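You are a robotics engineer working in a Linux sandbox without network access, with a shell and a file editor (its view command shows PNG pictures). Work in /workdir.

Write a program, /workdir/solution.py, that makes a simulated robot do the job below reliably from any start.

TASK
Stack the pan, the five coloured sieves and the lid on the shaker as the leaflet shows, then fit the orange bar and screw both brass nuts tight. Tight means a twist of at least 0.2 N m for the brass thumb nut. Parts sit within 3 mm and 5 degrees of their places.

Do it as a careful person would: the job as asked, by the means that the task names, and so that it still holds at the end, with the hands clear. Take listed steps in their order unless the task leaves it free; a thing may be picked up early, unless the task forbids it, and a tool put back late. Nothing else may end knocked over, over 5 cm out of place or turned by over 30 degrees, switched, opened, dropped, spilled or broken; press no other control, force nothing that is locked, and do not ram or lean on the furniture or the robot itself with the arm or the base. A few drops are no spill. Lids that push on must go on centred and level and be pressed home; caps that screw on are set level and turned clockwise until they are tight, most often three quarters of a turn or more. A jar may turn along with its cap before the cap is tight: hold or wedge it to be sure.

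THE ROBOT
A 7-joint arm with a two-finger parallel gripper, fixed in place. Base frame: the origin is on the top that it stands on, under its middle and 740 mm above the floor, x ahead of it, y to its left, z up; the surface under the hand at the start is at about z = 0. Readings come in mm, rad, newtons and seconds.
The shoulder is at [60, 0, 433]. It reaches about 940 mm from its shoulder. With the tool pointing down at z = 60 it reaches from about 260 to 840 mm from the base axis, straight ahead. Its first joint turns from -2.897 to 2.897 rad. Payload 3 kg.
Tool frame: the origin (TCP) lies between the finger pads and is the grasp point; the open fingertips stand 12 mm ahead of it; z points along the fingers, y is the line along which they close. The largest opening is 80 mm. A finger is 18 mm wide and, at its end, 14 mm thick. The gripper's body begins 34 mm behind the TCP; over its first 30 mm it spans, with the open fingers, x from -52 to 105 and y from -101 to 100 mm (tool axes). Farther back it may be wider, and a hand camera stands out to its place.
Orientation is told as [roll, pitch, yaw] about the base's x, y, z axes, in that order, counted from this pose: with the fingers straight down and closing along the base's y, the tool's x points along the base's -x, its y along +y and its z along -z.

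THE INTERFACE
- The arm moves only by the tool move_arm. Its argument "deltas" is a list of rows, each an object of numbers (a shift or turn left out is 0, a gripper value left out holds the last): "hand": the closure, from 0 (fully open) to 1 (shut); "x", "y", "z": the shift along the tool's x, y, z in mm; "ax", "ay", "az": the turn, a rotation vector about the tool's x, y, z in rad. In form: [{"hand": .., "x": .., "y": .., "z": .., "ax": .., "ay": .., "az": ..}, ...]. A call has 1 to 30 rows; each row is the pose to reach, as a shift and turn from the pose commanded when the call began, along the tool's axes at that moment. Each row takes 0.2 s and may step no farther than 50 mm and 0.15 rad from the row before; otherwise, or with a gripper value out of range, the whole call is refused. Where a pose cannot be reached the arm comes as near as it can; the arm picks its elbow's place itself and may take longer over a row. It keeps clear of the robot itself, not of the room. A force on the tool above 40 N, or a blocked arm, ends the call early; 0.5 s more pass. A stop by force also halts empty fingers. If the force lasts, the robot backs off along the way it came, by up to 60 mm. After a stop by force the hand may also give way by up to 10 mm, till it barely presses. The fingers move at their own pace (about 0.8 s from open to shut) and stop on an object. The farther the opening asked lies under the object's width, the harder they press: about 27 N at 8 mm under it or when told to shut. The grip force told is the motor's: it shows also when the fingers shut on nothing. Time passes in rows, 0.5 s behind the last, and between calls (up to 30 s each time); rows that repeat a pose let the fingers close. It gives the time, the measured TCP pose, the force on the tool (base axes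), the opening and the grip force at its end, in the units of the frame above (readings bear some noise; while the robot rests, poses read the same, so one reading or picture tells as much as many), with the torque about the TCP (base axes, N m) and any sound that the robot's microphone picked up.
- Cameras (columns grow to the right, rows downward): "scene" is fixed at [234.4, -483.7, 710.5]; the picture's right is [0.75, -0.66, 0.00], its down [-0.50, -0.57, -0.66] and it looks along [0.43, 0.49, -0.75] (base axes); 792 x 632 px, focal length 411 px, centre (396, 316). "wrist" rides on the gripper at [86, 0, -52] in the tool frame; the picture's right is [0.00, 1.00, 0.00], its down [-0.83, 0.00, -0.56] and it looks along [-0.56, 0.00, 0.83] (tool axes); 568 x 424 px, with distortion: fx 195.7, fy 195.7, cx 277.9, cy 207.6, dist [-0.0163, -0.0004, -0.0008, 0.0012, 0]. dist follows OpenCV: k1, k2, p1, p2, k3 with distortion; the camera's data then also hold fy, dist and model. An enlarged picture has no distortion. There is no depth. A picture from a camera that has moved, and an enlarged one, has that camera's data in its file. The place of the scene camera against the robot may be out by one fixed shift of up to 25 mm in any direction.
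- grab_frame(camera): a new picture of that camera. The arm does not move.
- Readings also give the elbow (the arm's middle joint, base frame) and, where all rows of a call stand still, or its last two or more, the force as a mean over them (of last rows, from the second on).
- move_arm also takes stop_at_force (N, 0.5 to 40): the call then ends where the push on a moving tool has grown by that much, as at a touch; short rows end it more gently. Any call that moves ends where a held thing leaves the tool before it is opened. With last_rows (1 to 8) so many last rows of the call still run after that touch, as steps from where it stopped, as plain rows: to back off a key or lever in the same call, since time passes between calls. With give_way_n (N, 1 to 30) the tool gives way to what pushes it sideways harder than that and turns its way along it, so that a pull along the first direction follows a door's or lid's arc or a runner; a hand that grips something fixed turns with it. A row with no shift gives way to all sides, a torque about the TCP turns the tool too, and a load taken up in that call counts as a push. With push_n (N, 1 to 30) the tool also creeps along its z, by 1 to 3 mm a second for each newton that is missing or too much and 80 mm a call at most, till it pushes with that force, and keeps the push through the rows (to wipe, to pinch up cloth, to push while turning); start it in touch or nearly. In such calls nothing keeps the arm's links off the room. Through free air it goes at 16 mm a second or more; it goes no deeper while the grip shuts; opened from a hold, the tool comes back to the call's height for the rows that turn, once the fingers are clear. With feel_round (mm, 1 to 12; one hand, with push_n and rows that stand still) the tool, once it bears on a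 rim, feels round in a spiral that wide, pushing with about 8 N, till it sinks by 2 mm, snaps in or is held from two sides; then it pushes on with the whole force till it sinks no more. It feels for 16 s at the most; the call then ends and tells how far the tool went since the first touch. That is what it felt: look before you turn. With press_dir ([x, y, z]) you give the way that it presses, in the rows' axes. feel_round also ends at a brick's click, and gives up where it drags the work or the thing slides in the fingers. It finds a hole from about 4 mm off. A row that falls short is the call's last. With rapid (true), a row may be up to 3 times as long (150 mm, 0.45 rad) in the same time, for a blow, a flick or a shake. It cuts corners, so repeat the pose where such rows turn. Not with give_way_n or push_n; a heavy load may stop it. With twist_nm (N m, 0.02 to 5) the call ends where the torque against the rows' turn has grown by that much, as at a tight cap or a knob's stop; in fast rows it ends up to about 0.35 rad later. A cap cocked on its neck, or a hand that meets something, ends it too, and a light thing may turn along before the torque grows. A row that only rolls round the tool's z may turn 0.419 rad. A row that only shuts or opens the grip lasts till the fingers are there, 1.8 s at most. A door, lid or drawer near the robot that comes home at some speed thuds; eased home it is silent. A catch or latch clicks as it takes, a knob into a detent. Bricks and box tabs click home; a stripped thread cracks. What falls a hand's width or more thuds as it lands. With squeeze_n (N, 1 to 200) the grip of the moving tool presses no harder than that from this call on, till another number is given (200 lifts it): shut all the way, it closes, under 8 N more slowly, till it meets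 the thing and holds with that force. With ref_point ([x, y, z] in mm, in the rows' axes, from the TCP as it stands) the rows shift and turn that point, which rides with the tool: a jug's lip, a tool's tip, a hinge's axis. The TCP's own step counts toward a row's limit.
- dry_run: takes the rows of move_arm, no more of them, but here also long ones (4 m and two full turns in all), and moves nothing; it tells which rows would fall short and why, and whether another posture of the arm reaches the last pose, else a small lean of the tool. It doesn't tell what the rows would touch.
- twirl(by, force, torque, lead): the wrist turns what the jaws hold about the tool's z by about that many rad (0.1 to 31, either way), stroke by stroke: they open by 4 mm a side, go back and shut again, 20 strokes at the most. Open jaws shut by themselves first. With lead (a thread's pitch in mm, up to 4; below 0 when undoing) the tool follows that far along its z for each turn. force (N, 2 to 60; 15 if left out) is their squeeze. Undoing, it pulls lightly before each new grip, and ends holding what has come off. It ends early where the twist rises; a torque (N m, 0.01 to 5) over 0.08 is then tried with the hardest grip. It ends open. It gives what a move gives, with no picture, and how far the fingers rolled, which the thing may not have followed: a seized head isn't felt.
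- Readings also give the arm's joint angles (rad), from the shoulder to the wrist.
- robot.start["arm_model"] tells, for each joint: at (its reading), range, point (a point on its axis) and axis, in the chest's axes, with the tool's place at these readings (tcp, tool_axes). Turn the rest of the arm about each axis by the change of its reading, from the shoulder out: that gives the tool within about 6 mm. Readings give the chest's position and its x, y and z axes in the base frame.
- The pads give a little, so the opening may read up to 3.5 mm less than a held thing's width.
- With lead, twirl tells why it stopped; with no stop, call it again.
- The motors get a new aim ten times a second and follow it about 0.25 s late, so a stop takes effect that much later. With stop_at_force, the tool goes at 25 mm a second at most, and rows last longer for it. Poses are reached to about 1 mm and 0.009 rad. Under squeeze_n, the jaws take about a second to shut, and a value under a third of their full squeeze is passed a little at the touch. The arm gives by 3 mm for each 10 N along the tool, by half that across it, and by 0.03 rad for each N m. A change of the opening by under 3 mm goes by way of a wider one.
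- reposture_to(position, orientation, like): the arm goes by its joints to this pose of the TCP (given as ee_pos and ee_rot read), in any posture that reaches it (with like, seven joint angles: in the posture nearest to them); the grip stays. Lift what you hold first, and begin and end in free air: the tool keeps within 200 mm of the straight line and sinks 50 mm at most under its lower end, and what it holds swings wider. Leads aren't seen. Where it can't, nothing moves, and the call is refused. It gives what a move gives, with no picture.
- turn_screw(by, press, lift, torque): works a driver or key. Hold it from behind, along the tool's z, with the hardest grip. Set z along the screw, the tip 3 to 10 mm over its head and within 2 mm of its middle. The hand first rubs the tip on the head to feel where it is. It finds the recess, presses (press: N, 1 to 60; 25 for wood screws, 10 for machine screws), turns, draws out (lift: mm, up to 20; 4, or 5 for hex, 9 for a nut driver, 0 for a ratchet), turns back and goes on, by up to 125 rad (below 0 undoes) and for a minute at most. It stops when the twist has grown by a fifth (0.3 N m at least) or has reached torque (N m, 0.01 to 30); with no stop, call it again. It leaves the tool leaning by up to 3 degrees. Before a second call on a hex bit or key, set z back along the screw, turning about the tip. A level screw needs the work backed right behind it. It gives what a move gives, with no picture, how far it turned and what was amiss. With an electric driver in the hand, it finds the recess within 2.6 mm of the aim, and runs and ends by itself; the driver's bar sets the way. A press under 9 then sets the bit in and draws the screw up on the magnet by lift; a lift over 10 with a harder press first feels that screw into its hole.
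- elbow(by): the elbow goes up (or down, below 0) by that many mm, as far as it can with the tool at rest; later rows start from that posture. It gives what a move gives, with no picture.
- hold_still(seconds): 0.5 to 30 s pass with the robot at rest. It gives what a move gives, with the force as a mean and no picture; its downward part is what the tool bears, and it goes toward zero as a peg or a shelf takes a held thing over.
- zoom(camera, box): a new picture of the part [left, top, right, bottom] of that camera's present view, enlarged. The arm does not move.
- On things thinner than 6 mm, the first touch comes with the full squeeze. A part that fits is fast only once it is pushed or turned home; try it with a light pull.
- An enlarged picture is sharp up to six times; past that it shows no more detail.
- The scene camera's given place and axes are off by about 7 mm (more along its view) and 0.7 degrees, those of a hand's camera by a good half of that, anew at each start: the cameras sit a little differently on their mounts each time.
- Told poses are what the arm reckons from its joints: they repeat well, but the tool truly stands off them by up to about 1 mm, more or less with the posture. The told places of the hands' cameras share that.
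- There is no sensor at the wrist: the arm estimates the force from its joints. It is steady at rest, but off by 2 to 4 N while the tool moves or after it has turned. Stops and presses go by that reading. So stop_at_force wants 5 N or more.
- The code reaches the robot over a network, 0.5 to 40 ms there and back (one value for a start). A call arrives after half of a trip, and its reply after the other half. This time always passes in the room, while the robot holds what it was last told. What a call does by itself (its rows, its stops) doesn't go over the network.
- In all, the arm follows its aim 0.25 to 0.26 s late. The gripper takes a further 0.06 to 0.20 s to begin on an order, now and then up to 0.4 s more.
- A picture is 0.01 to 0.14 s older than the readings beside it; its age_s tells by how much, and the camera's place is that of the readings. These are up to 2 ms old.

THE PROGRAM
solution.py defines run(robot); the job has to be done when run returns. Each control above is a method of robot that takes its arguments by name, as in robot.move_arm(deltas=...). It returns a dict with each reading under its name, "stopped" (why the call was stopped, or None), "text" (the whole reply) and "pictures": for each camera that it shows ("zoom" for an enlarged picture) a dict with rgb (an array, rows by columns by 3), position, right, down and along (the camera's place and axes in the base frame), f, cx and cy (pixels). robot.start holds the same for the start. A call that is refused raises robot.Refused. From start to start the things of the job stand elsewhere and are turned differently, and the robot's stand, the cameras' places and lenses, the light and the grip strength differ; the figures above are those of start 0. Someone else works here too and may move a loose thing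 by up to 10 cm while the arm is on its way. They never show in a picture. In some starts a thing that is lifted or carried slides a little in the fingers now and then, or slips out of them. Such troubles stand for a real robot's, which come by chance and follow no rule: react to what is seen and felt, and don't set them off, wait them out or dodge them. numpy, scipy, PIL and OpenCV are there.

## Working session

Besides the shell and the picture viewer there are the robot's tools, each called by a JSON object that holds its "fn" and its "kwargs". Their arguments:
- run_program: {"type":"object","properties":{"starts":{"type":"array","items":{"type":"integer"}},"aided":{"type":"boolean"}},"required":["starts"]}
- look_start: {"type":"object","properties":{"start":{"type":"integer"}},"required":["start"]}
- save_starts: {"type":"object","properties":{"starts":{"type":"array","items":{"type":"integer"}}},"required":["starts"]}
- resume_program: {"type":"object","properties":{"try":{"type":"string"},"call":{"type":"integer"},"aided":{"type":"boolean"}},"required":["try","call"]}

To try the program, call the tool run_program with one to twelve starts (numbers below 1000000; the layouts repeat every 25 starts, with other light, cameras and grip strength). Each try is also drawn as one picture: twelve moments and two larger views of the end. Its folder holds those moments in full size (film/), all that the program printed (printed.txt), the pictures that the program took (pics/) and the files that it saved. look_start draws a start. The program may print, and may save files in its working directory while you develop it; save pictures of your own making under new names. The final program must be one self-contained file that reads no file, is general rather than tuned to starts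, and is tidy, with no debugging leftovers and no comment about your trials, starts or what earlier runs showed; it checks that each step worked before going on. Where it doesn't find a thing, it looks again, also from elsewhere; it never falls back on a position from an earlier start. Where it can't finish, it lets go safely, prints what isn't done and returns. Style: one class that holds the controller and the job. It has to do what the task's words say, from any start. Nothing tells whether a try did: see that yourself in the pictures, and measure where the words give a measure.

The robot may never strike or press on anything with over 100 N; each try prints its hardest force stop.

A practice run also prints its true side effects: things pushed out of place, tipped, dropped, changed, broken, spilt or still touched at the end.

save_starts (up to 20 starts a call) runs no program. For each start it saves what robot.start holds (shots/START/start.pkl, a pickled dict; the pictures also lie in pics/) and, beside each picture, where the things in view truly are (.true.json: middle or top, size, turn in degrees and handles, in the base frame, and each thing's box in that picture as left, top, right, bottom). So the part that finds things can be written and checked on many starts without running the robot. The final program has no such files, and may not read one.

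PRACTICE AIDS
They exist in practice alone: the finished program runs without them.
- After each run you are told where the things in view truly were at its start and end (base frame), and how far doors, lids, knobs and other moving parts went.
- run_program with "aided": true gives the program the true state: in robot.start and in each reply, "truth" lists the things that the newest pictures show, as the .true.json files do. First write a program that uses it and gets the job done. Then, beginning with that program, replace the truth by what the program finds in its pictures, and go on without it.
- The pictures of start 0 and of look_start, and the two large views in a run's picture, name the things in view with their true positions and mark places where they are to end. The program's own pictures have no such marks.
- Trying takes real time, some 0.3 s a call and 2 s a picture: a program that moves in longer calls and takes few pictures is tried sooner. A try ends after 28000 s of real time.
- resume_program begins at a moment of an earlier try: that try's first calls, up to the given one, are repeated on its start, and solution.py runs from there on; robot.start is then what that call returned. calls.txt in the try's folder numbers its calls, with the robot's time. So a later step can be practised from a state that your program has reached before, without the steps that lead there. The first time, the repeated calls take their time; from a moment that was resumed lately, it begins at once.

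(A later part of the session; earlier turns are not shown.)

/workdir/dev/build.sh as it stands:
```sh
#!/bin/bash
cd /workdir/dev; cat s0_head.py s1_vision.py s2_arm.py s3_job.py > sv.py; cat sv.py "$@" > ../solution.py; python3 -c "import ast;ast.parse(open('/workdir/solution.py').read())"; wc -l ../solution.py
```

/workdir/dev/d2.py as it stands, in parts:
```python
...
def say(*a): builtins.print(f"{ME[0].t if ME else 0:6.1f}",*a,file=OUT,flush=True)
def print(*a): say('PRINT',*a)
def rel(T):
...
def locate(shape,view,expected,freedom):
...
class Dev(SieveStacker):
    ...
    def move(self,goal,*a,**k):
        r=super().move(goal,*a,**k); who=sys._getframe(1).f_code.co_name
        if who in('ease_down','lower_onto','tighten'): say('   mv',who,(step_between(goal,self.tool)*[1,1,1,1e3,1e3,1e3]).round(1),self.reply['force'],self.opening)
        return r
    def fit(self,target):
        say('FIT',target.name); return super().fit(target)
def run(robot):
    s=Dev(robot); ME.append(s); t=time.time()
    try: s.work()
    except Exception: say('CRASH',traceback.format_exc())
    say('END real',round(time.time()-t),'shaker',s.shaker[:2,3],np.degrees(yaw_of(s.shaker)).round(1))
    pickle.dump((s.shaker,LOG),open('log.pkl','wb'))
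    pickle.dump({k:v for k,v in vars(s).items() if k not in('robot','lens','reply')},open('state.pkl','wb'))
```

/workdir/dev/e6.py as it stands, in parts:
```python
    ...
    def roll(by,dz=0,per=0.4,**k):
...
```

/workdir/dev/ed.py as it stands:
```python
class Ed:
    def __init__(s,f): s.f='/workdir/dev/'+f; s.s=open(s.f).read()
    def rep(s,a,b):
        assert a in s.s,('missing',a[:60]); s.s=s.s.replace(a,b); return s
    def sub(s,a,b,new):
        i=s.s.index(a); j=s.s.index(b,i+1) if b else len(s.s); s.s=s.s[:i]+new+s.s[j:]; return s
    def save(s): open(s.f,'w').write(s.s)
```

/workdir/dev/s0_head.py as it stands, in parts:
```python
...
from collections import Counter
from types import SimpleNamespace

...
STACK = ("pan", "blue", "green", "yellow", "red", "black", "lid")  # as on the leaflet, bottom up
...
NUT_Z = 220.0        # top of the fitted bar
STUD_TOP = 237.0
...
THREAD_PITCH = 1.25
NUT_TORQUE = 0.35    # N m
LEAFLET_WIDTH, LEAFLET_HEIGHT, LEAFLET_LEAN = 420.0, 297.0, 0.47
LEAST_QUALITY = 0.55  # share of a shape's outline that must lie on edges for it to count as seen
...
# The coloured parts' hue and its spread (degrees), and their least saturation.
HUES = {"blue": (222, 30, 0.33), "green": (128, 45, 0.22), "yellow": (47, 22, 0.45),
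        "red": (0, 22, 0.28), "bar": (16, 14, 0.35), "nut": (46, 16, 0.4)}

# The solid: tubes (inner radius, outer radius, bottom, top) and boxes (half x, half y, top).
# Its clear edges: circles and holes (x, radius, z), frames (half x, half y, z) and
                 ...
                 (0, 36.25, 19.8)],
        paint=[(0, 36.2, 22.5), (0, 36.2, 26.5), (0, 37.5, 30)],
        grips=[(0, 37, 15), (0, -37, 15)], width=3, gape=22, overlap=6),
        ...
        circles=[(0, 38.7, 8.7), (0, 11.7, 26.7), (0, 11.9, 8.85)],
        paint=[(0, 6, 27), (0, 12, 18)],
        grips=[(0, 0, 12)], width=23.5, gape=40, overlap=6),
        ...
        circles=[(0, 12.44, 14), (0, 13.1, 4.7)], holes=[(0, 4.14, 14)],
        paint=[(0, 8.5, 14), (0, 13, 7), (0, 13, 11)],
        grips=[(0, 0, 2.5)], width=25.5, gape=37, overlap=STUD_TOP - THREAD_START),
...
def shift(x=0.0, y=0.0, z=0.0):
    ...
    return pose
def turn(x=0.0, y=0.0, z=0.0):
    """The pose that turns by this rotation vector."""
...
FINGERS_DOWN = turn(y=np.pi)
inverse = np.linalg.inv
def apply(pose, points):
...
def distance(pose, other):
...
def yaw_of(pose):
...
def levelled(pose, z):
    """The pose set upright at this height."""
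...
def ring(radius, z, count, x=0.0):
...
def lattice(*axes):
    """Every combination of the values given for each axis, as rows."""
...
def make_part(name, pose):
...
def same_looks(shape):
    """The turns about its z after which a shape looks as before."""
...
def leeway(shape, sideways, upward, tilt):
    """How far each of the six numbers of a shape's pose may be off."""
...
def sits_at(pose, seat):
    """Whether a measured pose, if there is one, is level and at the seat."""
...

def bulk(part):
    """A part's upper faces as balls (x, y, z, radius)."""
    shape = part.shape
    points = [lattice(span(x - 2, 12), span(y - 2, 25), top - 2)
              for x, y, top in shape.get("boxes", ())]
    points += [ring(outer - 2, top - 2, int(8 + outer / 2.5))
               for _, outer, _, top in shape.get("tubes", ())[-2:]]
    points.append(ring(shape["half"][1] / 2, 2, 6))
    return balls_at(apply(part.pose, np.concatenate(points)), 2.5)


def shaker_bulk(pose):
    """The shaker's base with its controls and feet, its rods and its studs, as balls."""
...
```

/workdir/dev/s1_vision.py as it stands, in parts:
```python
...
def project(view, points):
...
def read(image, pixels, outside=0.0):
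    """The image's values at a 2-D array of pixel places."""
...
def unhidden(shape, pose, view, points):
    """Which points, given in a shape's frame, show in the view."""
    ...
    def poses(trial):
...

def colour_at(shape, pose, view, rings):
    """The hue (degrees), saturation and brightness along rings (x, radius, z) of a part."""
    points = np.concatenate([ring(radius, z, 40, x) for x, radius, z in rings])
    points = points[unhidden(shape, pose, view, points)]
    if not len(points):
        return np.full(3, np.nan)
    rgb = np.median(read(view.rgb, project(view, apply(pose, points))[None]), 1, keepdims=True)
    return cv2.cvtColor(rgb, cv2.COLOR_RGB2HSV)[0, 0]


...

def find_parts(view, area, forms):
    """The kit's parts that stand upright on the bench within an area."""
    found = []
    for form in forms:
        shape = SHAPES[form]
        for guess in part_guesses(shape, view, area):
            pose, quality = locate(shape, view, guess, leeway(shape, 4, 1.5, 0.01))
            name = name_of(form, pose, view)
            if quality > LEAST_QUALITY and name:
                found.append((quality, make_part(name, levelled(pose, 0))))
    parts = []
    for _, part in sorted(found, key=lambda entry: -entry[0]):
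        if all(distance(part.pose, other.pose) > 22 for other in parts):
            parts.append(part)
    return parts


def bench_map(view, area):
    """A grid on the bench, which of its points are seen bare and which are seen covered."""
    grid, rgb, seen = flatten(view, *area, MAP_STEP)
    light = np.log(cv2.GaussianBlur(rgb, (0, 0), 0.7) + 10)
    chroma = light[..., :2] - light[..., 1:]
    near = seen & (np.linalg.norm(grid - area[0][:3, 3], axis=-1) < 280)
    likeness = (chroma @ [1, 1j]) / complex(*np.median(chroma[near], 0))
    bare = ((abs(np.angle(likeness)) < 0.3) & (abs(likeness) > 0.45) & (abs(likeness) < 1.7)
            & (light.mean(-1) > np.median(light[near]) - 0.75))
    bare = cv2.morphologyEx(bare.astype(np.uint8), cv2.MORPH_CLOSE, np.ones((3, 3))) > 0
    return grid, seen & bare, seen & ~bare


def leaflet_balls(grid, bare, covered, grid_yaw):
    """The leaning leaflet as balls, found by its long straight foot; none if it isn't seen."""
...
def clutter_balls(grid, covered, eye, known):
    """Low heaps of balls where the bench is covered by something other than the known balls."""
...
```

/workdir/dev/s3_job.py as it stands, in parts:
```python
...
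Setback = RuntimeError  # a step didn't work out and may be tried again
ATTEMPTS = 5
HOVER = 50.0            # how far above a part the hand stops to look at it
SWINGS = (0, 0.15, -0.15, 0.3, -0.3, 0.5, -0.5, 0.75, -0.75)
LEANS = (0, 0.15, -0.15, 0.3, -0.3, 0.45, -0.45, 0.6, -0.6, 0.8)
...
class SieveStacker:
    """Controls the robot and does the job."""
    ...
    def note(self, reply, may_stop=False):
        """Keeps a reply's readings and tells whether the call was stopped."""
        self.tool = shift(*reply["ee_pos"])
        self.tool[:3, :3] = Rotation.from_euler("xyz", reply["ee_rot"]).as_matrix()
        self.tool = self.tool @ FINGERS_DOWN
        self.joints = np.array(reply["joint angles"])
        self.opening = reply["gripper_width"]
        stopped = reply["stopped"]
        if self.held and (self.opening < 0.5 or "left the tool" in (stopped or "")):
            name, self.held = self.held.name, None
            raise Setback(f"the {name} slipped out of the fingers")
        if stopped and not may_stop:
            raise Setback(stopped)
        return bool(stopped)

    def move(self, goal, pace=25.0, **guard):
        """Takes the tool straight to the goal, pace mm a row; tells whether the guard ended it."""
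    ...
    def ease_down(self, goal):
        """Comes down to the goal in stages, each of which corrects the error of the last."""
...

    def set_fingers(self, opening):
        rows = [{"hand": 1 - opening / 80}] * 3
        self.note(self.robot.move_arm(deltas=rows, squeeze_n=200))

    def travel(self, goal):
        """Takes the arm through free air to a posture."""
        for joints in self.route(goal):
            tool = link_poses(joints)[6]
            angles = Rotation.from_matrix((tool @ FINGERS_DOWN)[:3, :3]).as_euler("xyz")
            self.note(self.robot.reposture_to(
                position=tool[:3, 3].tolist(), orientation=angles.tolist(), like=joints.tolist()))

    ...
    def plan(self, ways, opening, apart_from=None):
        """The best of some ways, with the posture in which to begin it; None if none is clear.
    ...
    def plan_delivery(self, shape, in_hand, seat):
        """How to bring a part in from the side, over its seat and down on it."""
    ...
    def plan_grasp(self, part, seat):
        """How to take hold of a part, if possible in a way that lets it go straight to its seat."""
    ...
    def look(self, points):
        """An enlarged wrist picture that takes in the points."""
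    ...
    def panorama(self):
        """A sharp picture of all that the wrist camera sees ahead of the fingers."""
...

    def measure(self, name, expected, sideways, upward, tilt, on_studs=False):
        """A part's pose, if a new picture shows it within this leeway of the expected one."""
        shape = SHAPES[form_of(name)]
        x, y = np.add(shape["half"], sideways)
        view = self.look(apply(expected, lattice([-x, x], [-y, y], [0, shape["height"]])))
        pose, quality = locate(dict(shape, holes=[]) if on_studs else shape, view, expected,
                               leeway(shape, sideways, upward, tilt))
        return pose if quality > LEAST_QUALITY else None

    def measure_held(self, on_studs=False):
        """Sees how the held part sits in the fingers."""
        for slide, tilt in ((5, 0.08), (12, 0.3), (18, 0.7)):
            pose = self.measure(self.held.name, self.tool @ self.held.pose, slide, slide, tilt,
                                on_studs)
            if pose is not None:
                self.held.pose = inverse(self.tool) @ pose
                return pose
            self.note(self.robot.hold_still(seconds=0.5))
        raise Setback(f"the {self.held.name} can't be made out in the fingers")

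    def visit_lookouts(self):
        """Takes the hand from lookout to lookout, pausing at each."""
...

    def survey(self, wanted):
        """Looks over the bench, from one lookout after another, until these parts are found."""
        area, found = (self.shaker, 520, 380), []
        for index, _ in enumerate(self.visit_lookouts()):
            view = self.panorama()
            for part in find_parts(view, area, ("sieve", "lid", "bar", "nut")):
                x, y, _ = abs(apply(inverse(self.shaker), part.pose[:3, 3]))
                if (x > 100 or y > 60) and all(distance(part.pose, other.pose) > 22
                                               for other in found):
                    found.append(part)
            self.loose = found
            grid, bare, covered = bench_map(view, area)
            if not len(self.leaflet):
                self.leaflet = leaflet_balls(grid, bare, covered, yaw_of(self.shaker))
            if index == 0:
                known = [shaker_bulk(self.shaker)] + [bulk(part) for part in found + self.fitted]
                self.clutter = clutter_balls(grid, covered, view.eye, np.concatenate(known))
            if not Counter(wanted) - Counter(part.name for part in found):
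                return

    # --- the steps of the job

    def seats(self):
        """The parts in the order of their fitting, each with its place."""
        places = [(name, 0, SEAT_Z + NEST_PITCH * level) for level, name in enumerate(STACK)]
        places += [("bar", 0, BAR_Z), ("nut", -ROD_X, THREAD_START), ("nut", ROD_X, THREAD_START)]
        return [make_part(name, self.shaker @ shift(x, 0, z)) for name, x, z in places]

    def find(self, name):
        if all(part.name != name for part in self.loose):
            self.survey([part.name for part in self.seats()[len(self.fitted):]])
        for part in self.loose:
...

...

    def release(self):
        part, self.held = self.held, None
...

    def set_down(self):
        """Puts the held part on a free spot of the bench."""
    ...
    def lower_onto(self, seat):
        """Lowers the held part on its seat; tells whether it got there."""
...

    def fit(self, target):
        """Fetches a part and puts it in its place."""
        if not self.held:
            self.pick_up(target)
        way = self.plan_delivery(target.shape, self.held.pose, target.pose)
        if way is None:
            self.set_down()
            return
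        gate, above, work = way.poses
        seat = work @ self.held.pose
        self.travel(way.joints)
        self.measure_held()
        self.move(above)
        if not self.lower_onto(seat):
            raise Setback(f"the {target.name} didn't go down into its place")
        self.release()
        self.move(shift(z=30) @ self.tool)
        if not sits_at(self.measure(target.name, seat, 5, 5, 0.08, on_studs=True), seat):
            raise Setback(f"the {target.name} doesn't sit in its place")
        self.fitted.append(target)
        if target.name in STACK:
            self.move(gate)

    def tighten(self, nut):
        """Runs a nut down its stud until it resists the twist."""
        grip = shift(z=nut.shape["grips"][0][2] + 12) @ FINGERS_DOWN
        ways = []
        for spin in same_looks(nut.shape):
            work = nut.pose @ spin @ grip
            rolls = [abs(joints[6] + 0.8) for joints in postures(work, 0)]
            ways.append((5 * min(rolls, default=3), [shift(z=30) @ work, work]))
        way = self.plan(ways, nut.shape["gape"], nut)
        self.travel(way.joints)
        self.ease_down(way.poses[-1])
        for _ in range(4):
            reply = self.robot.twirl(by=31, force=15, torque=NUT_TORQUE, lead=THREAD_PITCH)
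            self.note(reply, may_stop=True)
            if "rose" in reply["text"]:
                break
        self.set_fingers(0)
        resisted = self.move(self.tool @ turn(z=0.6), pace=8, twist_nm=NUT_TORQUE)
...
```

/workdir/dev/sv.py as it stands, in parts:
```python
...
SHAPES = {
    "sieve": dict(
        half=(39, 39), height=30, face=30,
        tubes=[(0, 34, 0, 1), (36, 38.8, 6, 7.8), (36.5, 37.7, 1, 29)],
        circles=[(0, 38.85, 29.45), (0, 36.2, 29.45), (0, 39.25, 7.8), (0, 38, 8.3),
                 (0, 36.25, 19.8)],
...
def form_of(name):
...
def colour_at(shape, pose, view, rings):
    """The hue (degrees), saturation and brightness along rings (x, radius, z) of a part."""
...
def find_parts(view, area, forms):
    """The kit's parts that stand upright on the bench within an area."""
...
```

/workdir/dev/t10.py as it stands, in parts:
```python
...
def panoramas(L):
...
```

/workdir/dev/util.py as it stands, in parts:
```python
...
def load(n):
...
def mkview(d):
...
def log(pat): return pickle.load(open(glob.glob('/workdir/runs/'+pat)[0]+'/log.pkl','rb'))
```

```bash
cd /workdir/dev && cat > t11.py <<'E'
from t10 import *
import os
def feats(v,name,pose):
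    sh=SHAPES[form_of(name)]
    c=colour_at(sh,pose,v,sh['paint'])
    if form_of(name)=='sieve':
        return np.r_[c,colour_at(sh,pose,v,sh['paint'][:2]),colour_at(sh,pose,v,sh['paint'][2:]),colour_at(sh,pose,v,[(0,r,8.5) for r in (8,16,24)])[1:],colour_at(sh,pose,v,[(0,38.5,z) for z in (14,24)])]
    return c
R=pickle.load(open('col.pkl','rb')) if os.path.exists('col.pkl') else {}
for p in sorted(sum([glob.glob('../runs/'+a) for a in sys.argv[1:]],[])):
    if p in R: continue
    S,L=pickle.load(open(p+'/log.pkl','rb')); out=[]
    for i,v in list(panoramas(L))[:2]:
        for q in find_parts(v,(S,520,380),('sieve','nut','lid','bar')): out.append(('far',q.name,i,feats(v,q.name,q.pose)))
    for i,d in enumerate(L):
        if d.get('quality',0)>.55 and d['tag'][:1]==['pick_up']: out.append(('near',d['name'],i,feats(mkview(d),d['name'],d['pose'])))
    R[p]=out
pickle.dump(R,open('col.pkl','wb'))
np.set_printoptions(precision=2,suppress=True,linewidth=200,formatter={'float':lambda x:'%6.2f'%x if abs(x)<1 else '%6.0f'%x})
for n in('pan','black','yellow'):
    for p,o in R.items():
        for w,name,i,f in o:
            if name==n: print(p[8:].ljust(12),w.ljust(4),n,i,f,sep='\t')
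E
python3 t11.py '019*' '017*'
```

```text
017_start26 	far 	pan	5	[    42   0.05    167    257   0.02    116     42   0.04    185   0.02    190     29   0.38    126]
019_start0  	far 	pan	5	[   197   0.03    175    200   0.03    117    192   0.02    190   0.06    205     28   0.25    117]
019_start0  	far 	pan	12	[   199   0.02    180    194   0.03    131    214   0.02    201   0.06    214     29   0.15    119]
019_start0  	near	pan	11	[   182   0.01    133    115   0.01     69    176   0.02    229   0.05    250     31   0.18     85]
019_start0  	near	pan	18	[   205   0.02    130    209   0.05     68    192   0.03    219   0.05    239     32   0.20     85]
019_start1  	far 	pan	5	[   213   0.07    179    212   0.11    105    214   0.07    218   0.11    216     35   0.10     99]
019_start1  	near	pan	11	[   216   0.15    130    209   0.14     80    216   0.05    252   0.05    254     24   0.16     73]
019_start16 	far 	pan	5	[    45   0.37    225     41   0.74    166     55   0.36    252   0.13    192     38   0.56    171]
019_start16 	far 	pan	5	[    52   0.01    193     77   0.01    118     55   0.01    218   0.01    254     33   0.41    119]
019_start16 	far 	pan	11	[   192   0.02    245    132   0.03    128    214   0.02    252   0.01    250     31   0.38    101]
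019_start16 	near	pan	29	[    38   0.68    166     40   0.81    152     49   0.50    254   0.15    167     38   0.75    166]
019_start3  	far 	pan	5	[     4   0.07    137    320   0.04    102     10   0.05    167   0.03    114     25   0.29    109]
019_start3  	near	pan	11	[   337   0.04    113    297   0.03     89    349   0.04    128   0.02    133     26   0.33     95]
017_start26 	far 	black	5	[    26   0.18     65     17   0.11     28     21   0.18     81   0.06    122     26   0.30     62]
019_start0  	far 	black	5	[    31   0.26     80     32   0.13     42     30   0.26     88   0.12    147     23   0.35     93]
019_start0  	far 	black	12	[    34   0.22     79     28   0.13     47     28   0.21     87   0.12    150     29   0.36     92]
019_start0  	near	black	43	[    36   0.14     49     25   0.16     34     30   0.15     55   0.15    115     31   0.45     52]
019_start1  	far 	black	5	[   354   0.01     58    215   0.10     35     41   0.24     95   0.09    132     32   0.16     45]
019_start1  	near	black	36	[   220   0.09     46    209   0.05     35    222   0.12     51   0.09    122     35   0.17     64]
019_start16 	far 	black	5	[    28   0.18    109     19   0.16     42     33   0.16    129   0.10    181     29   0.31     79]
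019_start3  	far 	black	5	[    15   0.08     72    344   0.05     73   0.75   0.07     70   0.05    120      8   0.12     86]
019_start3  	far 	black	19	[    10   0.07     66    342   0.05     68    354   0.08     65   0.04    112     10   0.15     81]
019_start3  	near	black	45	[   296   0.06     49    324   0.06     42    328   0.07     54   0.04     96     18   0.14     66]
017_start26 	far 	yellow	5	[    54   0.48    197     47   0.52    179     54   0.55    235   0.09    178     50   0.56    223]
019_start0  	far 	yellow	5	[    38   0.48    189     47   0.75    168     47   0.47    217   0.16    151     38   0.58    176]
019_start0  	far 	yellow	12	[    40   0.48    187     46   0.76    171     45   0.49    217   0.16    152     38   0.59    175]
019_start0  	near	yellow	33	[    45   0.83    179     43   0.87    144     44   0.82    207   0.22    114     40   0.83    140]
019_start1  	far 	yellow	5	[    50   0.59    190     45   0.56    165     49   0.66    235   0.04    139     50   0.63    217]
019_start1  	near	yellow	26	[    50   0.74    163     46   0.78    149     49   0.78    210   0.03    117     47   0.78    155]
019_start16 	far 	yellow	11	[    39   0.61    231     41   0.74    183     49   0.53    242   0.15    174     41   0.75    137]
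019_start3  	far 	yellow	5	[    43   0.65    217     45   0.79    189     42   0.62    234   0.11    131     44   0.86    215]
019_start3  	far 	yellow	19	[    42   0.66    196     45   0.80    169     42   0.62    206   0.12    117     44   0.86    188]
019_start3  	near	yellow	35	[    45   0.85    190     41   0.82    113     43   0.78    209   0.18     92     40   0.73    131]
```

```bash
cd /workdir/dev && cat > p1.py <<'E'
from ed import Ed
e=Ed('s0_head.py')
e.rep('NUT_TORQUE = 0.35    # N m\n','NUT_TORQUE = 0.2     # N m\n')
e.sub('HUES = {','# The solid:','''HUES = {"blue": (222, 30, 0.33), "green": (128, 45, 0.25), "yellow": (47, 22, 0.38),
        "red": (0, 22, 0.35), "bar": (16, 14, 0.35), "nut": (46, 16, 0.4)}

''')
e.rep('paint=[(0, 36.2, 22.5), (0, 36.2, 26.5), (0, 37.5, 30)],','paint=[(0, 37.5, 30), (0, 36.2, 24.5)],')
e.rep('paint=[(0, 8.5, 14), (0, 13, 7), (0, 13, 11)],','paint=[(0, 8.5, 14), (0, 13, 9)],')
e.rep('paint=[(0, 6, 27), (0, 12, 18)],','paint=[(0, 6, 27)],')
e.save()
e=Ed('s1_vision.py')
e.sub('def colour_at(','def find_parts','''def colour_at(shape, pose, view, x, radius, z):
    """The hue (degrees), saturation and brightness along a circle on a part."""
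    points = ring(radius, z, 60, x)
    points = points[unhidden(shape, pose, view, points)]
    if not len(points):
        return np.zeros(3)
    rgb = np.median(read(view.rgb, project(view, apply(pose, points))[None]), 1, keepdims=True)
    return cv2.cvtColor(rgb, cv2.COLOR_RGB2HSV)[0, 0]


def name_of(form, pose, view):
    """Which of the kit's parts a thing of this form is, going by its colour; None if none."""
    shape = SHAPES[form]
    colours = [colour_at(shape, pose, view, *circle) for circle in shape["paint"]]
    hue, saturation, _ = max(colours, key=lambda colour: colour[1])
    for name, (middle, spread, least) in HUES.items():
        if (form_of(name) == form and saturation > least
                and abs((hue - middle + 180) % 360 - 180) < spread):
            return name
    if form == "sieve" and saturation < 0.4:
        rim, floor = colours[0][2], colour_at(shape, pose, view, 0, 18, 8.5)[2]
        return "black" if rim < 0.78 * floor else "pan"
    return "lid" if form == "lid" and saturation < 0.45 else None


''')
e.save()
e=Ed('s3_job.py')
e.rep('ATTEMPTS = 5','ATTEMPTS = 8')
e.rep('SWINGS = (','''FIRM_GRIP, LIGHT_GRIP = 35, 15  # N
STROKE_START = -3.3     # the last joint's angle at which each stroke on a nut begins
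SWINGS = (''')
e.rep('''        self.opening = reply["gripper_width"]
''','''        self.opening = reply["gripper_width"]
        self.twist = reply["ft_torque"][2]
''')
e.sub('    def set_fingers(','    def travel(','''    def roll(self, angle, sink=0.0):
        """Rolls the hand about its axis while it sinks by so much."""
        count = int(abs(angle) / 0.4) + 1
        rows = [{"az": angle * i / count, "z": sink * i / count} for i in range(1, count + 1)]
        self.note(self.robot.move_arm(deltas=rows), may_stop=True)

    def set_fingers(self, opening, squeeze=200):
        rows = [{"hand": 1 - opening / 80}] * 3
        self.note(self.robot.move_arm(deltas=rows, squeeze_n=squeeze))

''')
e.sub('    def measure(self','    def measure_held(','''    def measure(self, name, expected, sideways, upward, tilt, on_studs=False):
        """A part's pose, if a new picture shows it within this leeway of the expected one."""
        shape = SHAPES[form_of(name)]
        x, y = np.add(shape["half"], sideways)
        self.view = self.look(apply(expected, lattice([-x, x], [-y, y], [0, shape["height"]])))
        pose, quality = locate(dict(shape, holes=[]) if on_studs else shape, self.view, expected,
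                               leeway(shape, sideways, upward, tilt))
        return pose if quality > LEAST_QUALITY else None

''')
e.sub('    def survey(','    # --- the steps','''    def survey(self):
        """Looks over the bench, from one lookout after another, until no part is missing."""
        area, sightings = (self.shaker, 520, 380), []
        wanted = Counter(part.name for part in self.seats()[len(self.fitted):])
        for index, _ in enumerate(self.visit_lookouts()):
            view = self.panorama()
            for part in find_parts(view, area, {form_of(name) for name in wanted}):
                x, y, _ = abs(apply(inverse(self.shaker), part.pose[:3, 3]))
                if x > 100 or y > 60:
                    sightings.append(part)
            self.loose = distinct(sightings)
            grid, bare, covered = bench_map(view, area)
            if not len(self.leaflet):
                self.leaflet = leaflet_balls(grid, bare, covered, yaw_of(self.shaker))
            if index == 0:
                known = [shaker_bulk(self.shaker)] + list(map(bulk, self.loose + self.fitted))
                self.clutter = clutter_balls(grid, covered, view.eye, np.concatenate(known))
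            if not wanted - Counter(part.name for part in self.loose):
                return

''')
e.sub('    def find(self','    def release(','''    def look_at_seat(self, target):
        """The part's pose if it lies on or near its seat, else None."""
        x, y, tips = target.shape["grips"][0]
        way = self.plan_delivery(target.shape, inverse(shift(x, y, tips + 32) @ FINGERS_DOWN),
                                 target.pose)
        if way is None:
            return None
        self.travel(way.joints)
        self.move(way.poses[1], stop_at_force=8)
        pose = self.measure(target.name, shift(z=5) @ target.pose, 12, 10, 0.3, on_studs=True)
        self.move(way.poses[0])
        return pose

    def find(self, target):
        """Where the part for a seat is."""
        if all(part.name != target.name for part in self.loose):
            self.survey()
        for part in self.loose:
            if part.name == target.name:
                return part
        pose = self.look_at_seat(target)
        if pose is None:
            raise Setback(f"the {target.name} is nowhere to be seen")
        return make_part(target.name, pose)

    def pick_up(self, part, seat):
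        way = self.plan_grasp(part, seat)
        if way is None:
            raise Setback(f"the hand can't get at the {part.name}")
        self.set_fingers(part.shape["gape"])
        self.travel(way.joints)
        lies_flat = part.pose[2, 3] == 0
        pose = self.measure(part.name, part.pose, *((6, 1.5, 0.01) if lies_flat else (6, 6, 0.1)))
        if pose is None or name_of(form_of(part.name), pose, self.view) != part.name:
            raise Setback(f"the {part.name} isn't where it was seen")
        if lies_flat:
            pose = levelled(pose, 0)
        work = pose @ inverse(part.pose) @ way.poses[-1]
        if self.move(shift(z=6) @ work, stop_at_force=8) or self.move(work, stop_at_force=8):
            raise Setback(f"the hand met something on its way to the {part.name}")
        self.set_fingers(0)
        if not max(0.5, part.shape["width"] - 4) < self.opening < part.shape["width"] + 4:
            raise Setback(f"the fingers didn't close on the {part.name}")
        self.loose = [other for other in self.loose if other is not part]
        self.held = make_part(part.name, inverse(self.tool) @ pose)
        self.move(shift(z=HOVER) @ self.tool)

''')
e.sub('    def fit(self',None,'''    def fit(self, target):
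        """Fetches a part and puts it in its place."""
        if not self.held:
            part = self.find(target)
            if sits_at(part.pose, target.pose):
                return
            self.pick_up(part, target.pose)
        way = self.plan_delivery(target.shape, self.held.pose, target.pose)
        if way is None:
            self.set_down()
            raise Setback(f"the {target.name} needs another grip")
        gate, above, work = way.poses
        seat = work @ self.held.pose
        self.travel(way.joints)
        self.measure_held()
        self.move(above)
        if not self.lower_onto(seat):
            raise Setback(f"the {target.name} didn't go down into its place")
        self.release()
        self.move(shift(z=30) @ self.tool)
        if not sits_at(self.measure(target.name, seat, 5, 5, 0.08, on_studs=True), seat):
            raise Setback(f"the {target.name} doesn't sit in its place")
        if target.name in STACK:
            self.move(gate)

    def stroke(self, nut, angle, squeeze, steps=1):
        """Turns a nut clockwise, in steps; gives the greatest twist with which it resisted."""
        self.roll(STROKE_START - self.joints[6])
        grip = shift(*apply(nut.pose, nut.shape["grips"][0]) + [0, 0, 12])
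        if distance(self.tool, grip) > 1.2:
            self.move(grip @ turn(z=yaw_of(self.tool @ FINGERS_DOWN)) @ FINGERS_DOWN, pace=4)
        sink = np.clip(nut.pose[2, 3] - NUT_Z, 0, THREAD_PITCH * angle / (2 * np.pi))
        twists = [self.twist]
        self.set_fingers(0, squeeze)
        for _ in range(steps):
            self.roll(angle / steps, sink / steps)
            twists.append(self.twist)
        self.set_fingers(nut.shape["gape"])
        nut.pose = shift(z=-sink) @ nut.pose
        # The reading drifts as the wrist rolls, so it counts from those with the fingers open.
        return (twists - np.linspace(twists[0], self.twist, steps + 1)).max()

    def gauge(self, nut):
        """Sees how high a nut is on its stud."""
        pose = self.measure("nut", nut.pose, 1, 9, 0.01, on_studs=True)
        if pose is None:
            raise Setback("the nut can't be made out on its stud")
        nut.pose = levelled(nut.pose, max(pose[2, 3], NUT_Z))

    def tighten(self, nut):
        """Runs a nut down its stud and twists it until the fingers slide round it."""
        grip = shift(*nut.shape["grips"][0]) @ shift(z=12) @ FINGERS_DOWN
        works = [nut.pose @ spin @ grip for spin in same_looks(nut.shape)]
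        way = self.plan([(0, [shift(z=30) @ work, work]) for work in works], nut.shape["gape"], nut)
        if way is None:
            raise Setback("the hand can't get at the nut to turn it")
        self.set_fingers(nut.shape["gape"])
        self.travel(way.joints)
        self.ease_down(way.poses[-1])
        while nut.pose[2, 3] > NUT_Z + 1:
            self.stroke(nut, 5.0, LIGHT_GRIP)
        for _ in range(4):
            twist = self.stroke(nut, 0.6, FIRM_GRIP, steps=10)
            self.stroke(nut, 1.3, FIRM_GRIP)
            self.stroke(nut, 1.3, FIRM_GRIP)
            if twist > NUT_TORQUE:
                break
        self.move(shift(z=35) @ self.tool)
        self.gauge(nut)
        if twist <= NUT_TORQUE or nut.pose[2, 3] > NUT_Z + 1.2:
            raise Setback("the nut isn't tight yet")

    def back_off(self):
        """Gets the hand out of whatever it was doing."""
        if not self.held:
            self.set_fingers(max(self.opening, min(self.opening + 12, 40)))
            self.loose = []
        if self.tool[2, 3] < STUD_TOP + 40:
            self.move(shift(z=40) @ self.tool)

    def persist(self, step, *arguments):
        """Tries a step until it works; tells whether it did."""
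        for _ in range(ATTEMPTS):
            try:
                step(*arguments)
                return True
            except (Setback, self.robot.Refused) as trouble:
                print(trouble)
            with suppress(Setback, self.robot.Refused):
                self.back_off()
        return False

    def work(self):
        if not self.persist(self.take_bearings):
            print("Nothing is done: the shaker wasn't found.")
            return
        for target in self.seats():
            if not self.persist(self.fit, target):
                break
            self.fitted.append(target)
            if target.name == "nut" and not self.persist(self.tighten, target):
                print("not tight")
        if self.held:
            self.persist(self.set_down)
        self.move(shift(z=80) @ self.tool)
        print("done", len(self.fitted))


def run(robot):
    SieveStacker(robot).work()
''')
e.save()
Ed('s0_head.py').rep('from types import','from contextlib import suppress\nfrom types import').rep('''def bulk(part):''','''def distinct(sightings):
    """The first sighting of each part, under the name that most of its sightings give it."""
    parts = []
    for part in sightings:
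        if all(distance(part.pose, other.pose) > 22 for other in parts):
            votes = Counter(other.name for other in sightings
                            if other.shape is part.shape and distance(part.pose, other.pose) < 22)
            parts.append(make_part(max(votes, key=votes.get), part.pose))
    return parts


def bulk(part):''').save()
Ed('s1_vision.py').sub('''    parts = []
    for _, part in sorted(found''','def bench_map','''    return distinct([part for _, part in sorted(found, key=lambda entry: -entry[0])])


''').save()
e=Ed('d2.py')
e.rep('''    def fit(self,target):''','''    def stroke(self,nut,angle,sq,steps=1):
        r=super().stroke(nut,angle,sq,steps)
        if angle<4: say('  stroke',angle,'%.2f'%r,rel(self.tool).split('|')[0])
        return r
    def pick_up(self,*a):
        super().pick_up(*a); self.grip=self.reply['finger_force']
    grip=0
    def fit(self,target):''')
e.rep("say('END real',","say('END grip',s.grip,'real',")
e.rep("if who in('ease_down','lower_onto','tighten')","if who in('lower_onto',)")
e.rep("def print(*a): say('PRINT',*a)","""SEEN=Counter()
def print(*a):
    say('PRINT',*a); SEEN[str(a[0])]+=1
    if 'nowhere' in str(a[0]) or SEEN[str(a[0])]>3 and 'slipped' not in str(a[0]): raise KeyError('give up')""")
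e.rep("if k not in('robot','lens','reply')","if k not in('robot','lens','reply','view')")
e.save()
E
python3 p1.py && ./build.sh d2.py && cat > st.sh <<'E'
#!/bin/bash
# summary of a run
cd /workdir/runs; for d in $(ls -d $1_* | sort -t t -k3 -n); do echo "== $d"; grep 'PRINT\|CRASH\|Error\|END' $d/out.txt | cut -c1-150; echo "   strokes" $(grep 'stroke 0.6' $d/out.txt | awk '{print $4}'); done
E
chmod +x st.sh
```

```text
1348 ../solution.py
```

{"fn": "run_program", "kwargs": {"starts": [16,2,4,10,19,8,17,20]}}

```text
start 16: the program ran to its end; ended at 605 s after 413 calls; force stops 0; side effects: none; picture: runs/024_start16/film.png
truly, at the start (base frame, mm): sieve pan middle [717.0, -263.0, 15.0], turned 19.0 degrees; blue sieve middle [272.0, 40.0, 15.0], turned -55.0 degrees; green sieve middle [498.0, -368.0, 15.0], turned 121.0 degrees; yellow sieve middle [387.0, -35.0, 15.0], turned -37.0 degrees; red sieve middle [370.0, -319.0, 15.0], turned -98.0 degrees; black sieve middle [400.0, 142.0, 15.0], turned 140.0 degrees; sieve lid middle [444.0, -480.0, 14.0], turned -164.0 degrees; clamp bar middle [575.0, -75.0, 6.0], turned -53.0 degrees; brass thumb nut middle [608.0, -196.0, 7.0], turned 130.0 degrees; brass thumb nut middle [823.0, -311.0, 7.0], turned -32.0 degrees
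truly, at the end (base frame, mm): sieve pan middle [470.0, -180.0, 51.0], turned 3.0 degrees; blue sieve middle [470.0, -180.0, 75.0], turned 123.0 degrees; green sieve middle [471.0, -180.0, 99.0], turned 119.0 degrees; yellow sieve middle [471.0, -180.0, 123.0], turned -52.0 degrees; red sieve middle [471.0, -181.0, 147.0], turned -98.0 degrees; black sieve middle [471.0, -180.0, 171.0], turned 80.0 degrees; sieve lid middle [471.0, -180.0, 194.0], turned -134.0 degrees; clamp bar middle [471.0, -181.0, 214.0], turned -45.0 degrees; brass thumb nut middle [523.0, -233.0, 227.0], turned 139.0 degrees; brass thumb nut middle [418.0, -128.0, 227.0], turned 158.0 degrees; sieve leaflet middle [707.0, 51.0, 133.0], turned -54.0 degrees; bearing bar middle [737.0, -433.0, 15.0], turned -45.0 degrees

start 2: the program ran to its end; ended at 334 s after 218 calls; force stops 0; side effects: none; picture: runs/024_start2/film.png
truly, at the start (base frame, mm): sieve pan middle [740.0, -318.0, 15.0], turned -134.0 degrees; blue sieve middle [225.0, 31.0, 15.0], turned -63.0 degrees; green sieve middle [609.0, -359.0, 15.0], turned -97.0 degrees; yellow sieve middle [442.0, 24.0, 15.0], turned -169.0 degrees; red sieve middle [307.0, -156.0, 15.0], turned -22.0 degrees; black sieve middle [401.0, 179.0, 15.0], turned 12.0 degrees; sieve lid middle [660.0, -220.0, 14.0], turned 114.0 degrees; clamp bar middle [552.0, -99.0, 6.0], turned -45.0 degrees; brass thumb nut middle [474.0, -351.0, 7.0], turned 106.0 degrees; brass thumb nut middle [569.0, -180.0, 7.0], turned 69.0 degrees
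truly, at the end (base frame, mm): sieve pan middle [470.0, -180.0, 51.0], turned -134.0 degrees; blue sieve middle [471.0, -180.0, 75.0], turned -64.0 degrees; green sieve middle [471.0, -180.0, 99.0], turned 113.0 degrees; yellow sieve middle [471.0, -181.0, 123.0], turned 132.0 degrees; red sieve middle [471.0, -180.0, 147.0], turned -83.0 degrees; black sieve middle [401.0, 179.0, 15.0], turned 12.0 degrees; sieve lid middle [660.0, -220.0, 14.0], turned 114.0 degrees; clamp bar middle [552.0, -99.0, 6.0], turned -45.0 degrees; brass thumb nut middle [474.0, -351.0, 7.0], turned 106.0 degrees; brass thumb nut middle [569.0, -180.0, 7.0], turned 69.0 degrees; bearing bar middle [737.0, -433.0, 15.0], turned -45.0 degrees; sieve leaflet middle [710.0, 48.0, 133.0], turned -47.0 degrees

start 4: the program ran to its end; ended at 674 s after 476 calls; force stops 0; side effects: none; picture: runs/024_start4/film.png
truly, at the start (base frame, mm): sieve pan middle [656.0, -262.0, 15.0], turned 130.0 degrees; blue sieve middle [224.0, -12.0, 15.0], turned -100.0 degrees; green sieve middle [457.0, -389.0, 15.0], turned -21.0 degrees; yellow sieve middle [373.0, -292.0, 15.0], turned -139.0 degrees; red sieve middle [293.0, -186.0, 15.0], turned 179.0 degrees; black sieve middle [327.0, 111.0, 15.0], turned 165.0 degrees; sieve lid middle [568.0, -430.0, 14.0], turned 46.0 degrees; clamp bar middle [448.0, -24.0, 6.0], turned -21.0 degrees; brass thumb nut middle [605.0, -152.0, 7.0], turned 29.0 degrees; brass thumb nut middle [714.0, -189.0, 7.0], turned -69.0 degrees
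truly, at the end (base frame, mm): sieve pan middle [471.0, -180.0, 51.0], turned 24.0 degrees; blue sieve middle [470.0, -181.0, 75.0], turned 125.0 degrees; green sieve middle [471.0, -181.0, 99.0], turned 9.0 degrees; yellow sieve middle [471.0, -181.0, 123.0], turned -140.0 degrees; red sieve middle [471.0, -180.0, 147.0], turned -180.0 degrees; black sieve middle [470.0, -181.0, 171.0], turned 173.0 degrees; sieve lid middle [471.0, -180.0, 194.0], turned 16.0 degrees; clamp bar middle [470.0, -181.0, 214.0], turned -45.0 degrees; brass thumb nut middle [523.0, -233.0, 227.0], turned 19.0 degrees; brass thumb nut middle [418.0, -128.0, 227.0], turned -95.0 degrees; sieve leaflet middle [719.0, 65.0, 133.0], turned -47.0 degrees; bearing bar middle [737.0, -433.0, 15.0], turned -45.0 degrees

start 10: the program ran to its end; ended at 624 s after 415 calls; force stops 0; side effects: none; picture: runs/024_start10/film.png
truly, at the start (base frame, mm): sieve pan middle [654.0, -397.0, 15.0], turned -65.0 degrees; blue sieve middle [248.0, 35.0, 15.0], turned -59.0 degrees; green sieve middle [682.0, -227.0, 15.0], turned -49.0 degrees; yellow sieve middle [409.0, -34.0, 15.0], turned -11.0 degrees; red sieve middle [399.0, -287.0, 15.0], turned -37.0 degrees; black sieve middle [358.0, 131.0, 15.0], turned 72.0 degrees; sieve lid middle [463.0, -421.0, 14.0], turned 142.0 degrees; clamp bar middle [579.0, -83.0, 6.0], turned -46.0 degrees; brass thumb nut middle [850.0, -224.0, 7.0], turned -85.0 degrees; brass thumb nut middle [783.0, -353.0, 7.0], turned 87.0 degrees; sieve leaflet middle [713.0, 64.0, 133.0], turned -46.0 degrees
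truly, at the end (base frame, mm): sieve pan middle [470.0, -181.0, 51.0], turned -7.0 degrees; blue sieve middle [470.0, -180.0, 75.0], turned 106.0 degrees; green sieve middle [470.0, -181.0, 99.0], turned 72.0 degrees; yellow sieve middle [470.0, -181.0, 123.0], turned 34.0 degrees; red sieve middle [471.0, -181.0, 147.0], turned -37.0 degrees; black sieve middle [470.0, -180.0, 171.0], turned 12.0 degrees; sieve lid middle [470.0, -180.0, 194.0], turned 112.0 degrees; clamp bar middle [471.0, -181.0, 214.0], turned -45.0 degrees; brass thumb nut middle [523.0, -233.0, 227.0], turned -4.0 degrees; brass thumb nut middle [418.0, -128.0, 227.0], turned -176.0 degrees; sieve leaflet middle [713.0, 64.0, 133.0], turned -46.0 degrees; bearing bar middle [737.0, -433.0, 15.0], turned -45.0 degrees

start 19: the program ran to its end; ended at 122 s after 68 calls; force stops 0; side effects: none; picture: runs/024_start19/film.png
truly, at the start (base frame, mm): sieve pan middle [780.0, -347.0, 15.0], turned -48.0 degrees; blue sieve middle [248.0, -24.0, 15.0], turned -62.0 degrees; green sieve middle [421.0, -413.0, 15.0], turned -117.0 degrees; yellow sieve middle [479.0, -57.0, 15.0], turned -19.0 degrees; red sieve middle [305.0, -283.0, 15.0], turned 169.0 degrees; black sieve middle [351.0, 44.0, 15.0], turned -32.0 degrees; sieve lid middle [711.0, -242.0, 14.0], turned -75.0 degrees; clamp bar middle [468.0, -287.0, 6.0], turned 133.0 degrees; brass thumb nut middle [607.0, -468.0, 7.0], turned -156.0 degrees; brass thumb nut middle [638.0, -413.0, 7.0], turned 12.0 degrees; yellow t-shirt middle [277.0, 234.0, 35.0], its own corners (two of the hem, then the upper outer ends) [[337.0, 288.0, 2.0], [296.0, 221.0, 1.0], [195.0, 292.0, 1.0], [371.0, 225.0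, 3.0]], the middle of its top edge [174.0, 206.0, 2.0], 17% lying open
truly, at the end (base frame, mm): sieve pan middle [505.0, -215.0, 51.0], turned 28.0 degrees; blue sieve middle [248.0, -24.0, 15.0], turned -62.0 degrees; green sieve middle [421.0, -413.0, 15.0], turned -117.0 degrees; yellow sieve middle [479.0, -57.0, 15.0], turned -19.0 degrees; red sieve middle [305.0, -283.0, 15.0], turned 169.0 degrees; black sieve middle [351.0, 44.0, 15.0], turned -32.0 degrees; sieve lid middle [711.0, -242.0, 14.0], turned -75.0 degrees; clamp bar middle [468.0, -287.0, 6.0], turned 133.0 degrees; brass thumb nut middle [607.0, -468.0, 7.0], turned -156.0 degrees; brass thumb nut middle [638.0, -413.0, 7.0], turned 12.0 degrees

start 8: the program ran to its end; ended at 118 s after 68 calls; force stops 0; side effects: none; picture: runs/024_start8/film.png
truly, at the start (base frame, mm): sieve pan middle [728.0, -313.0, 15.0], turned 137.0 degrees; blue sieve middle [218.0, -33.0, 15.0], turned -68.0 degrees; green sieve middle [609.0, -380.0, 15.0], turned -60.0 degrees; yellow sieve middle [410.0, 13.0, 15.0], turned -18.0 degrees; red sieve middle [294.0, -222.0, 15.0], turned 51.0 degrees; black sieve middle [295.0, 107.0, 15.0], turned 114.0 degrees; sieve lid middle [613.0, -229.0, 14.0], turned -46.0 degrees; clamp bar middle [420.0, -351.0, 6.0], turned 140.0 degrees; brass thumb nut middle [688.0, -120.0, 7.0], turned -56.0 degrees; brass thumb nut middle [581.0, -295.0, 7.0], turned 137.0 degrees
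truly, at the end (base frame, mm): sieve pan middle [470.0, -180.0, 51.0], turned -164.0 degrees; blue sieve middle [218.0, -33.0, 15.0], turned -68.0 degrees; green sieve middle [609.0, -380.0, 15.0], turned -60.0 degrees; yellow sieve middle [410.0, 13.0, 15.0], turned -18.0 degrees; red sieve middle [294.0, -222.0, 15.0], turned 51.0 degrees; black sieve middle [295.0, 107.0, 15.0], turned 114.0 degrees; sieve lid middle [613.0, -229.0, 14.0], turned -46.0 degrees; clamp bar middle [420.0, -351.0, 6.0], turned 140.0 degrees; brass thumb nut middle [688.0, -120.0, 7.0], turned -56.0 degrees; brass thumb nut middle [581.0, -295.0, 7.0], turned 137.0 degrees

start 17: the program ran to its end; ended at 158 s after 92 calls; force stops 0; side effects: none; picture: runs/024_start17/film.png
truly, at the start (base frame, mm): sieve pan middle [860.0, -271.0, 15.0], turned -44.0 degrees; blue sieve middle [244.0, -29.0, 15.0], turned -47.0 degrees; green sieve middle [547.0, -415.0, 15.0], turned 120.0 degrees; yellow sieve middle [379.0, -274.0, 15.0], turned -126.0 degrees; red sieve middle [424.0, -39.0, 15.0], turned -73.0 degrees; black sieve middle [346.0, 104.0, 15.0], turned -132.0 degrees; sieve lid middle [687.0, -306.0, 14.0], turned -87.0 degrees; clamp bar middle [315.0, -175.0, 6.0], turned -130.0 degrees; brass thumb nut middle [486.0, -356.0, 7.0], turned 15.0 degrees; brass thumb nut middle [770.0, -380.0, 7.0], turned -60.0 degrees; sieve leaflet middle [741.0, 31.0, 133.0], turned -40.0 degrees; yellow t-shirt middle [277.0, 234.0, 35.0], its own corners (two of the hem, then the upper outer ends) [[337.0, 288.0, 2.0], [296.0, 221.0, 1.0], [195.0, 292.0, 1.0], [371.0, 225.0, 3.0]], the middle of its top edge [174.0, 206.0, 2.0], 17% lying open
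truly, at the end (base frame, mm): sieve pan middle [505.0, -216.0, 51.0], turned -69.0 degrees; blue sieve middle [244.0, -29.0, 15.0], turned -47.0 degrees; green sieve middle [547.0, -415.0, 15.0], turned 120.0 degrees; yellow sieve middle [379.0, -274.0, 15.0], turned -126.0 degrees; red sieve middle [424.0, -39.0, 15.0], turned -73.0 degrees; black sieve middle [346.0, 104.0, 15.0], turned -132.0 degrees; sieve lid middle [687.0, -306.0, 14.0], turned -87.0 degrees; clamp bar middle [315.0, -175.0, 6.0], turned -130.0 degrees; brass thumb nut middle [486.0, -356.0, 7.0], turned 15.0 degrees; brass thumb nut middle [770.0, -380.0, 7.0], turned -60.0 degrees

start 20: the program ran to its end; ended at 653 s after 453 calls; force stops 0; side effects: none; picture: runs/024_start20/film.png
truly, at the start (base frame, mm): sieve pan middle [874.0, -204.0, 15.0], turned 59.0 degrees; blue sieve middle [258.0, -3.0, 15.0], turned -74.0 degrees; green sieve middle [636.0, -424.0, 15.0], turned 126.0 degrees; yellow sieve middle [406.0, -312.0, 15.0], turned 86.0 degrees; red sieve middle [320.0, -197.0, 15.0], turned 7.0 degrees; black sieve middle [370.0, 108.0, 15.0], turned -37.0 degrees; sieve lid middle [698.0, -296.0, 14.0], turned -15.0 degrees; clamp bar middle [561.0, -120.0, 6.0], turned -31.0 degrees; brass thumb nut middle [453.0, -455.0, 7.0], turned 55.0 degrees; brass thumb nut middle [496.0, -398.0, 7.0], turned -176.0 degrees; sieve leaflet middle [658.0, 80.0, 133.0], turned -53.0 degrees
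truly, at the end (base frame, mm): sieve pan middle [506.0, -216.0, 51.0], turned -42.0 degrees; blue sieve middle [506.0, -216.0, 75.0], turned -179.0 degrees; green sieve middle [506.0, -216.0, 99.0], turned 49.0 degrees; yellow sieve middle [507.0, -216.0, 123.0], turned 87.0 degrees; red sieve middle [506.0, -216.0, 147.0], turned 6.0 degrees; black sieve middle [506.0, -216.0, 171.0], turned -96.0 degrees; sieve lid middle [506.0, -216.0, 194.0], turned 15.0 degrees; clamp bar middle [506.0, -217.0, 214.0], turned -45.0 degrees; brass thumb nut middle [453.0, -163.0, 227.0], turned 79.0 degrees; brass thumb nut middle [558.0, -268.0, 227.0], turned 145.0 degrees; bearing bar middle [772.0, -468.0, 15.0], turned -45.0 degrees; sieve leaflet middle [658.0, 80.0, 133.0], turned -53.0 degrees
```

```bash
cd /workdir/dev; ./st.sh 024
```

```text
== 024_start2
  76.2 PRINT the pan isn't where it was seen
 333.5 PRINT the black is nowhere to be seen
 333.5 CRASH Traceback (most recent call last):
RuntimeError: the black is nowhere to be seen
    if 'nowhere' in str(a[0]) or SEEN[str(a[0])]>3 and 'slipped' not in str(a[0]): raise KeyError('give up')
KeyError: 'give up'
 333.5 END grip 20.1 real 598 shaker [ 470.27 -180.69] -44.9
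   strokes
== 024_start4
  89.4 PRINT the blue needs another grip
 230.7 PRINT the black slipped out of the fingers
 324.2 PRINT the hand met something on its way to the bar
 674.2 PRINT done 10
 674.2 END grip 34.2 real 875 shaker [ 470.25 -180.01] -44.9
   strokes 0.13 0.43 0.16 0.39
== 024_start8
  68.5 PRINT there is no clear way for the arm
  86.9 PRINT there is no clear way for the arm
 102.5 PRINT there is no clear way for the arm
 117.6 PRINT there is no clear way for the arm
 117.6 CRASH Traceback (most recent call last):
RuntimeError: there is no clear way for the arm
    if 'nowhere' in str(a[0]) or SEEN[str(a[0])]>3 and 'slipped' not in str(a[0]): raise KeyError('give up')
KeyError: 'give up'
 117.6 END grip 22.0 real 241 shaker [ 469.34 -180.64] -45.0
   strokes
== 024_start10
  41.3 PRINT the pan isn't where it was seen
 624.4 PRINT done 10
 624.4 END grip 39.5 real 792 shaker [ 469.97 -180.23] -44.8
   strokes 0.00 0.43 0.11 0.51
== 024_start16
 604.8 PRINT done 10
 604.8 END grip 39.9 real 785 shaker [ 470.21 -180.29] -44.9
   strokes 0.10 0.25 0.05 0.33
== 024_start17
  63.7 PRINT the pan needs another grip
 109.0 PRINT there is no clear way for the arm
 127.0 PRINT there is no clear way for the arm
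 142.8 PRINT there is no clear way for the arm
 158.2 PRINT there is no clear way for the arm
 158.2 CRASH Traceback (most recent call last):
RuntimeError: there is no clear way for the arm
    if 'nowhere' in str(a[0]) or SEEN[str(a[0])]>3 and 'slipped' not in str(a[0]): raise KeyError('give up')
KeyError: 'give up'
 158.2 END grip 41.1 real 293 shaker [ 504.95 -215.07] -44.9
   strokes
== 024_start19
  72.0 PRINT there is no clear way for the arm
  90.8 PRINT there is no clear way for the arm
 106.2 PRINT there is no clear way for the arm
 122.1 PRINT there is no clear way for the arm
 122.1 CRASH Traceback (most recent call last):
RuntimeError: there is no clear way for the arm
    if 'nowhere' in str(a[0]) or SEEN[str(a[0])]>3 and 'slipped' not in str(a[0]): raise KeyError('give up')
KeyError: 'give up'
 122.1 END grip 28.7 real 245 shaker [ 505.59 -215.67] -44.9
   strokes
== 024_start20
  62.3 PRINT the pan needs another grip
 145.4 PRINT the blue needs another grip
 653.1 PRINT done 10
 653.1 END grip 27.8 real 849 shaker [ 506.03 -215.29] -44.8
   strokes 0.00 0.39 0.19 0.39
```

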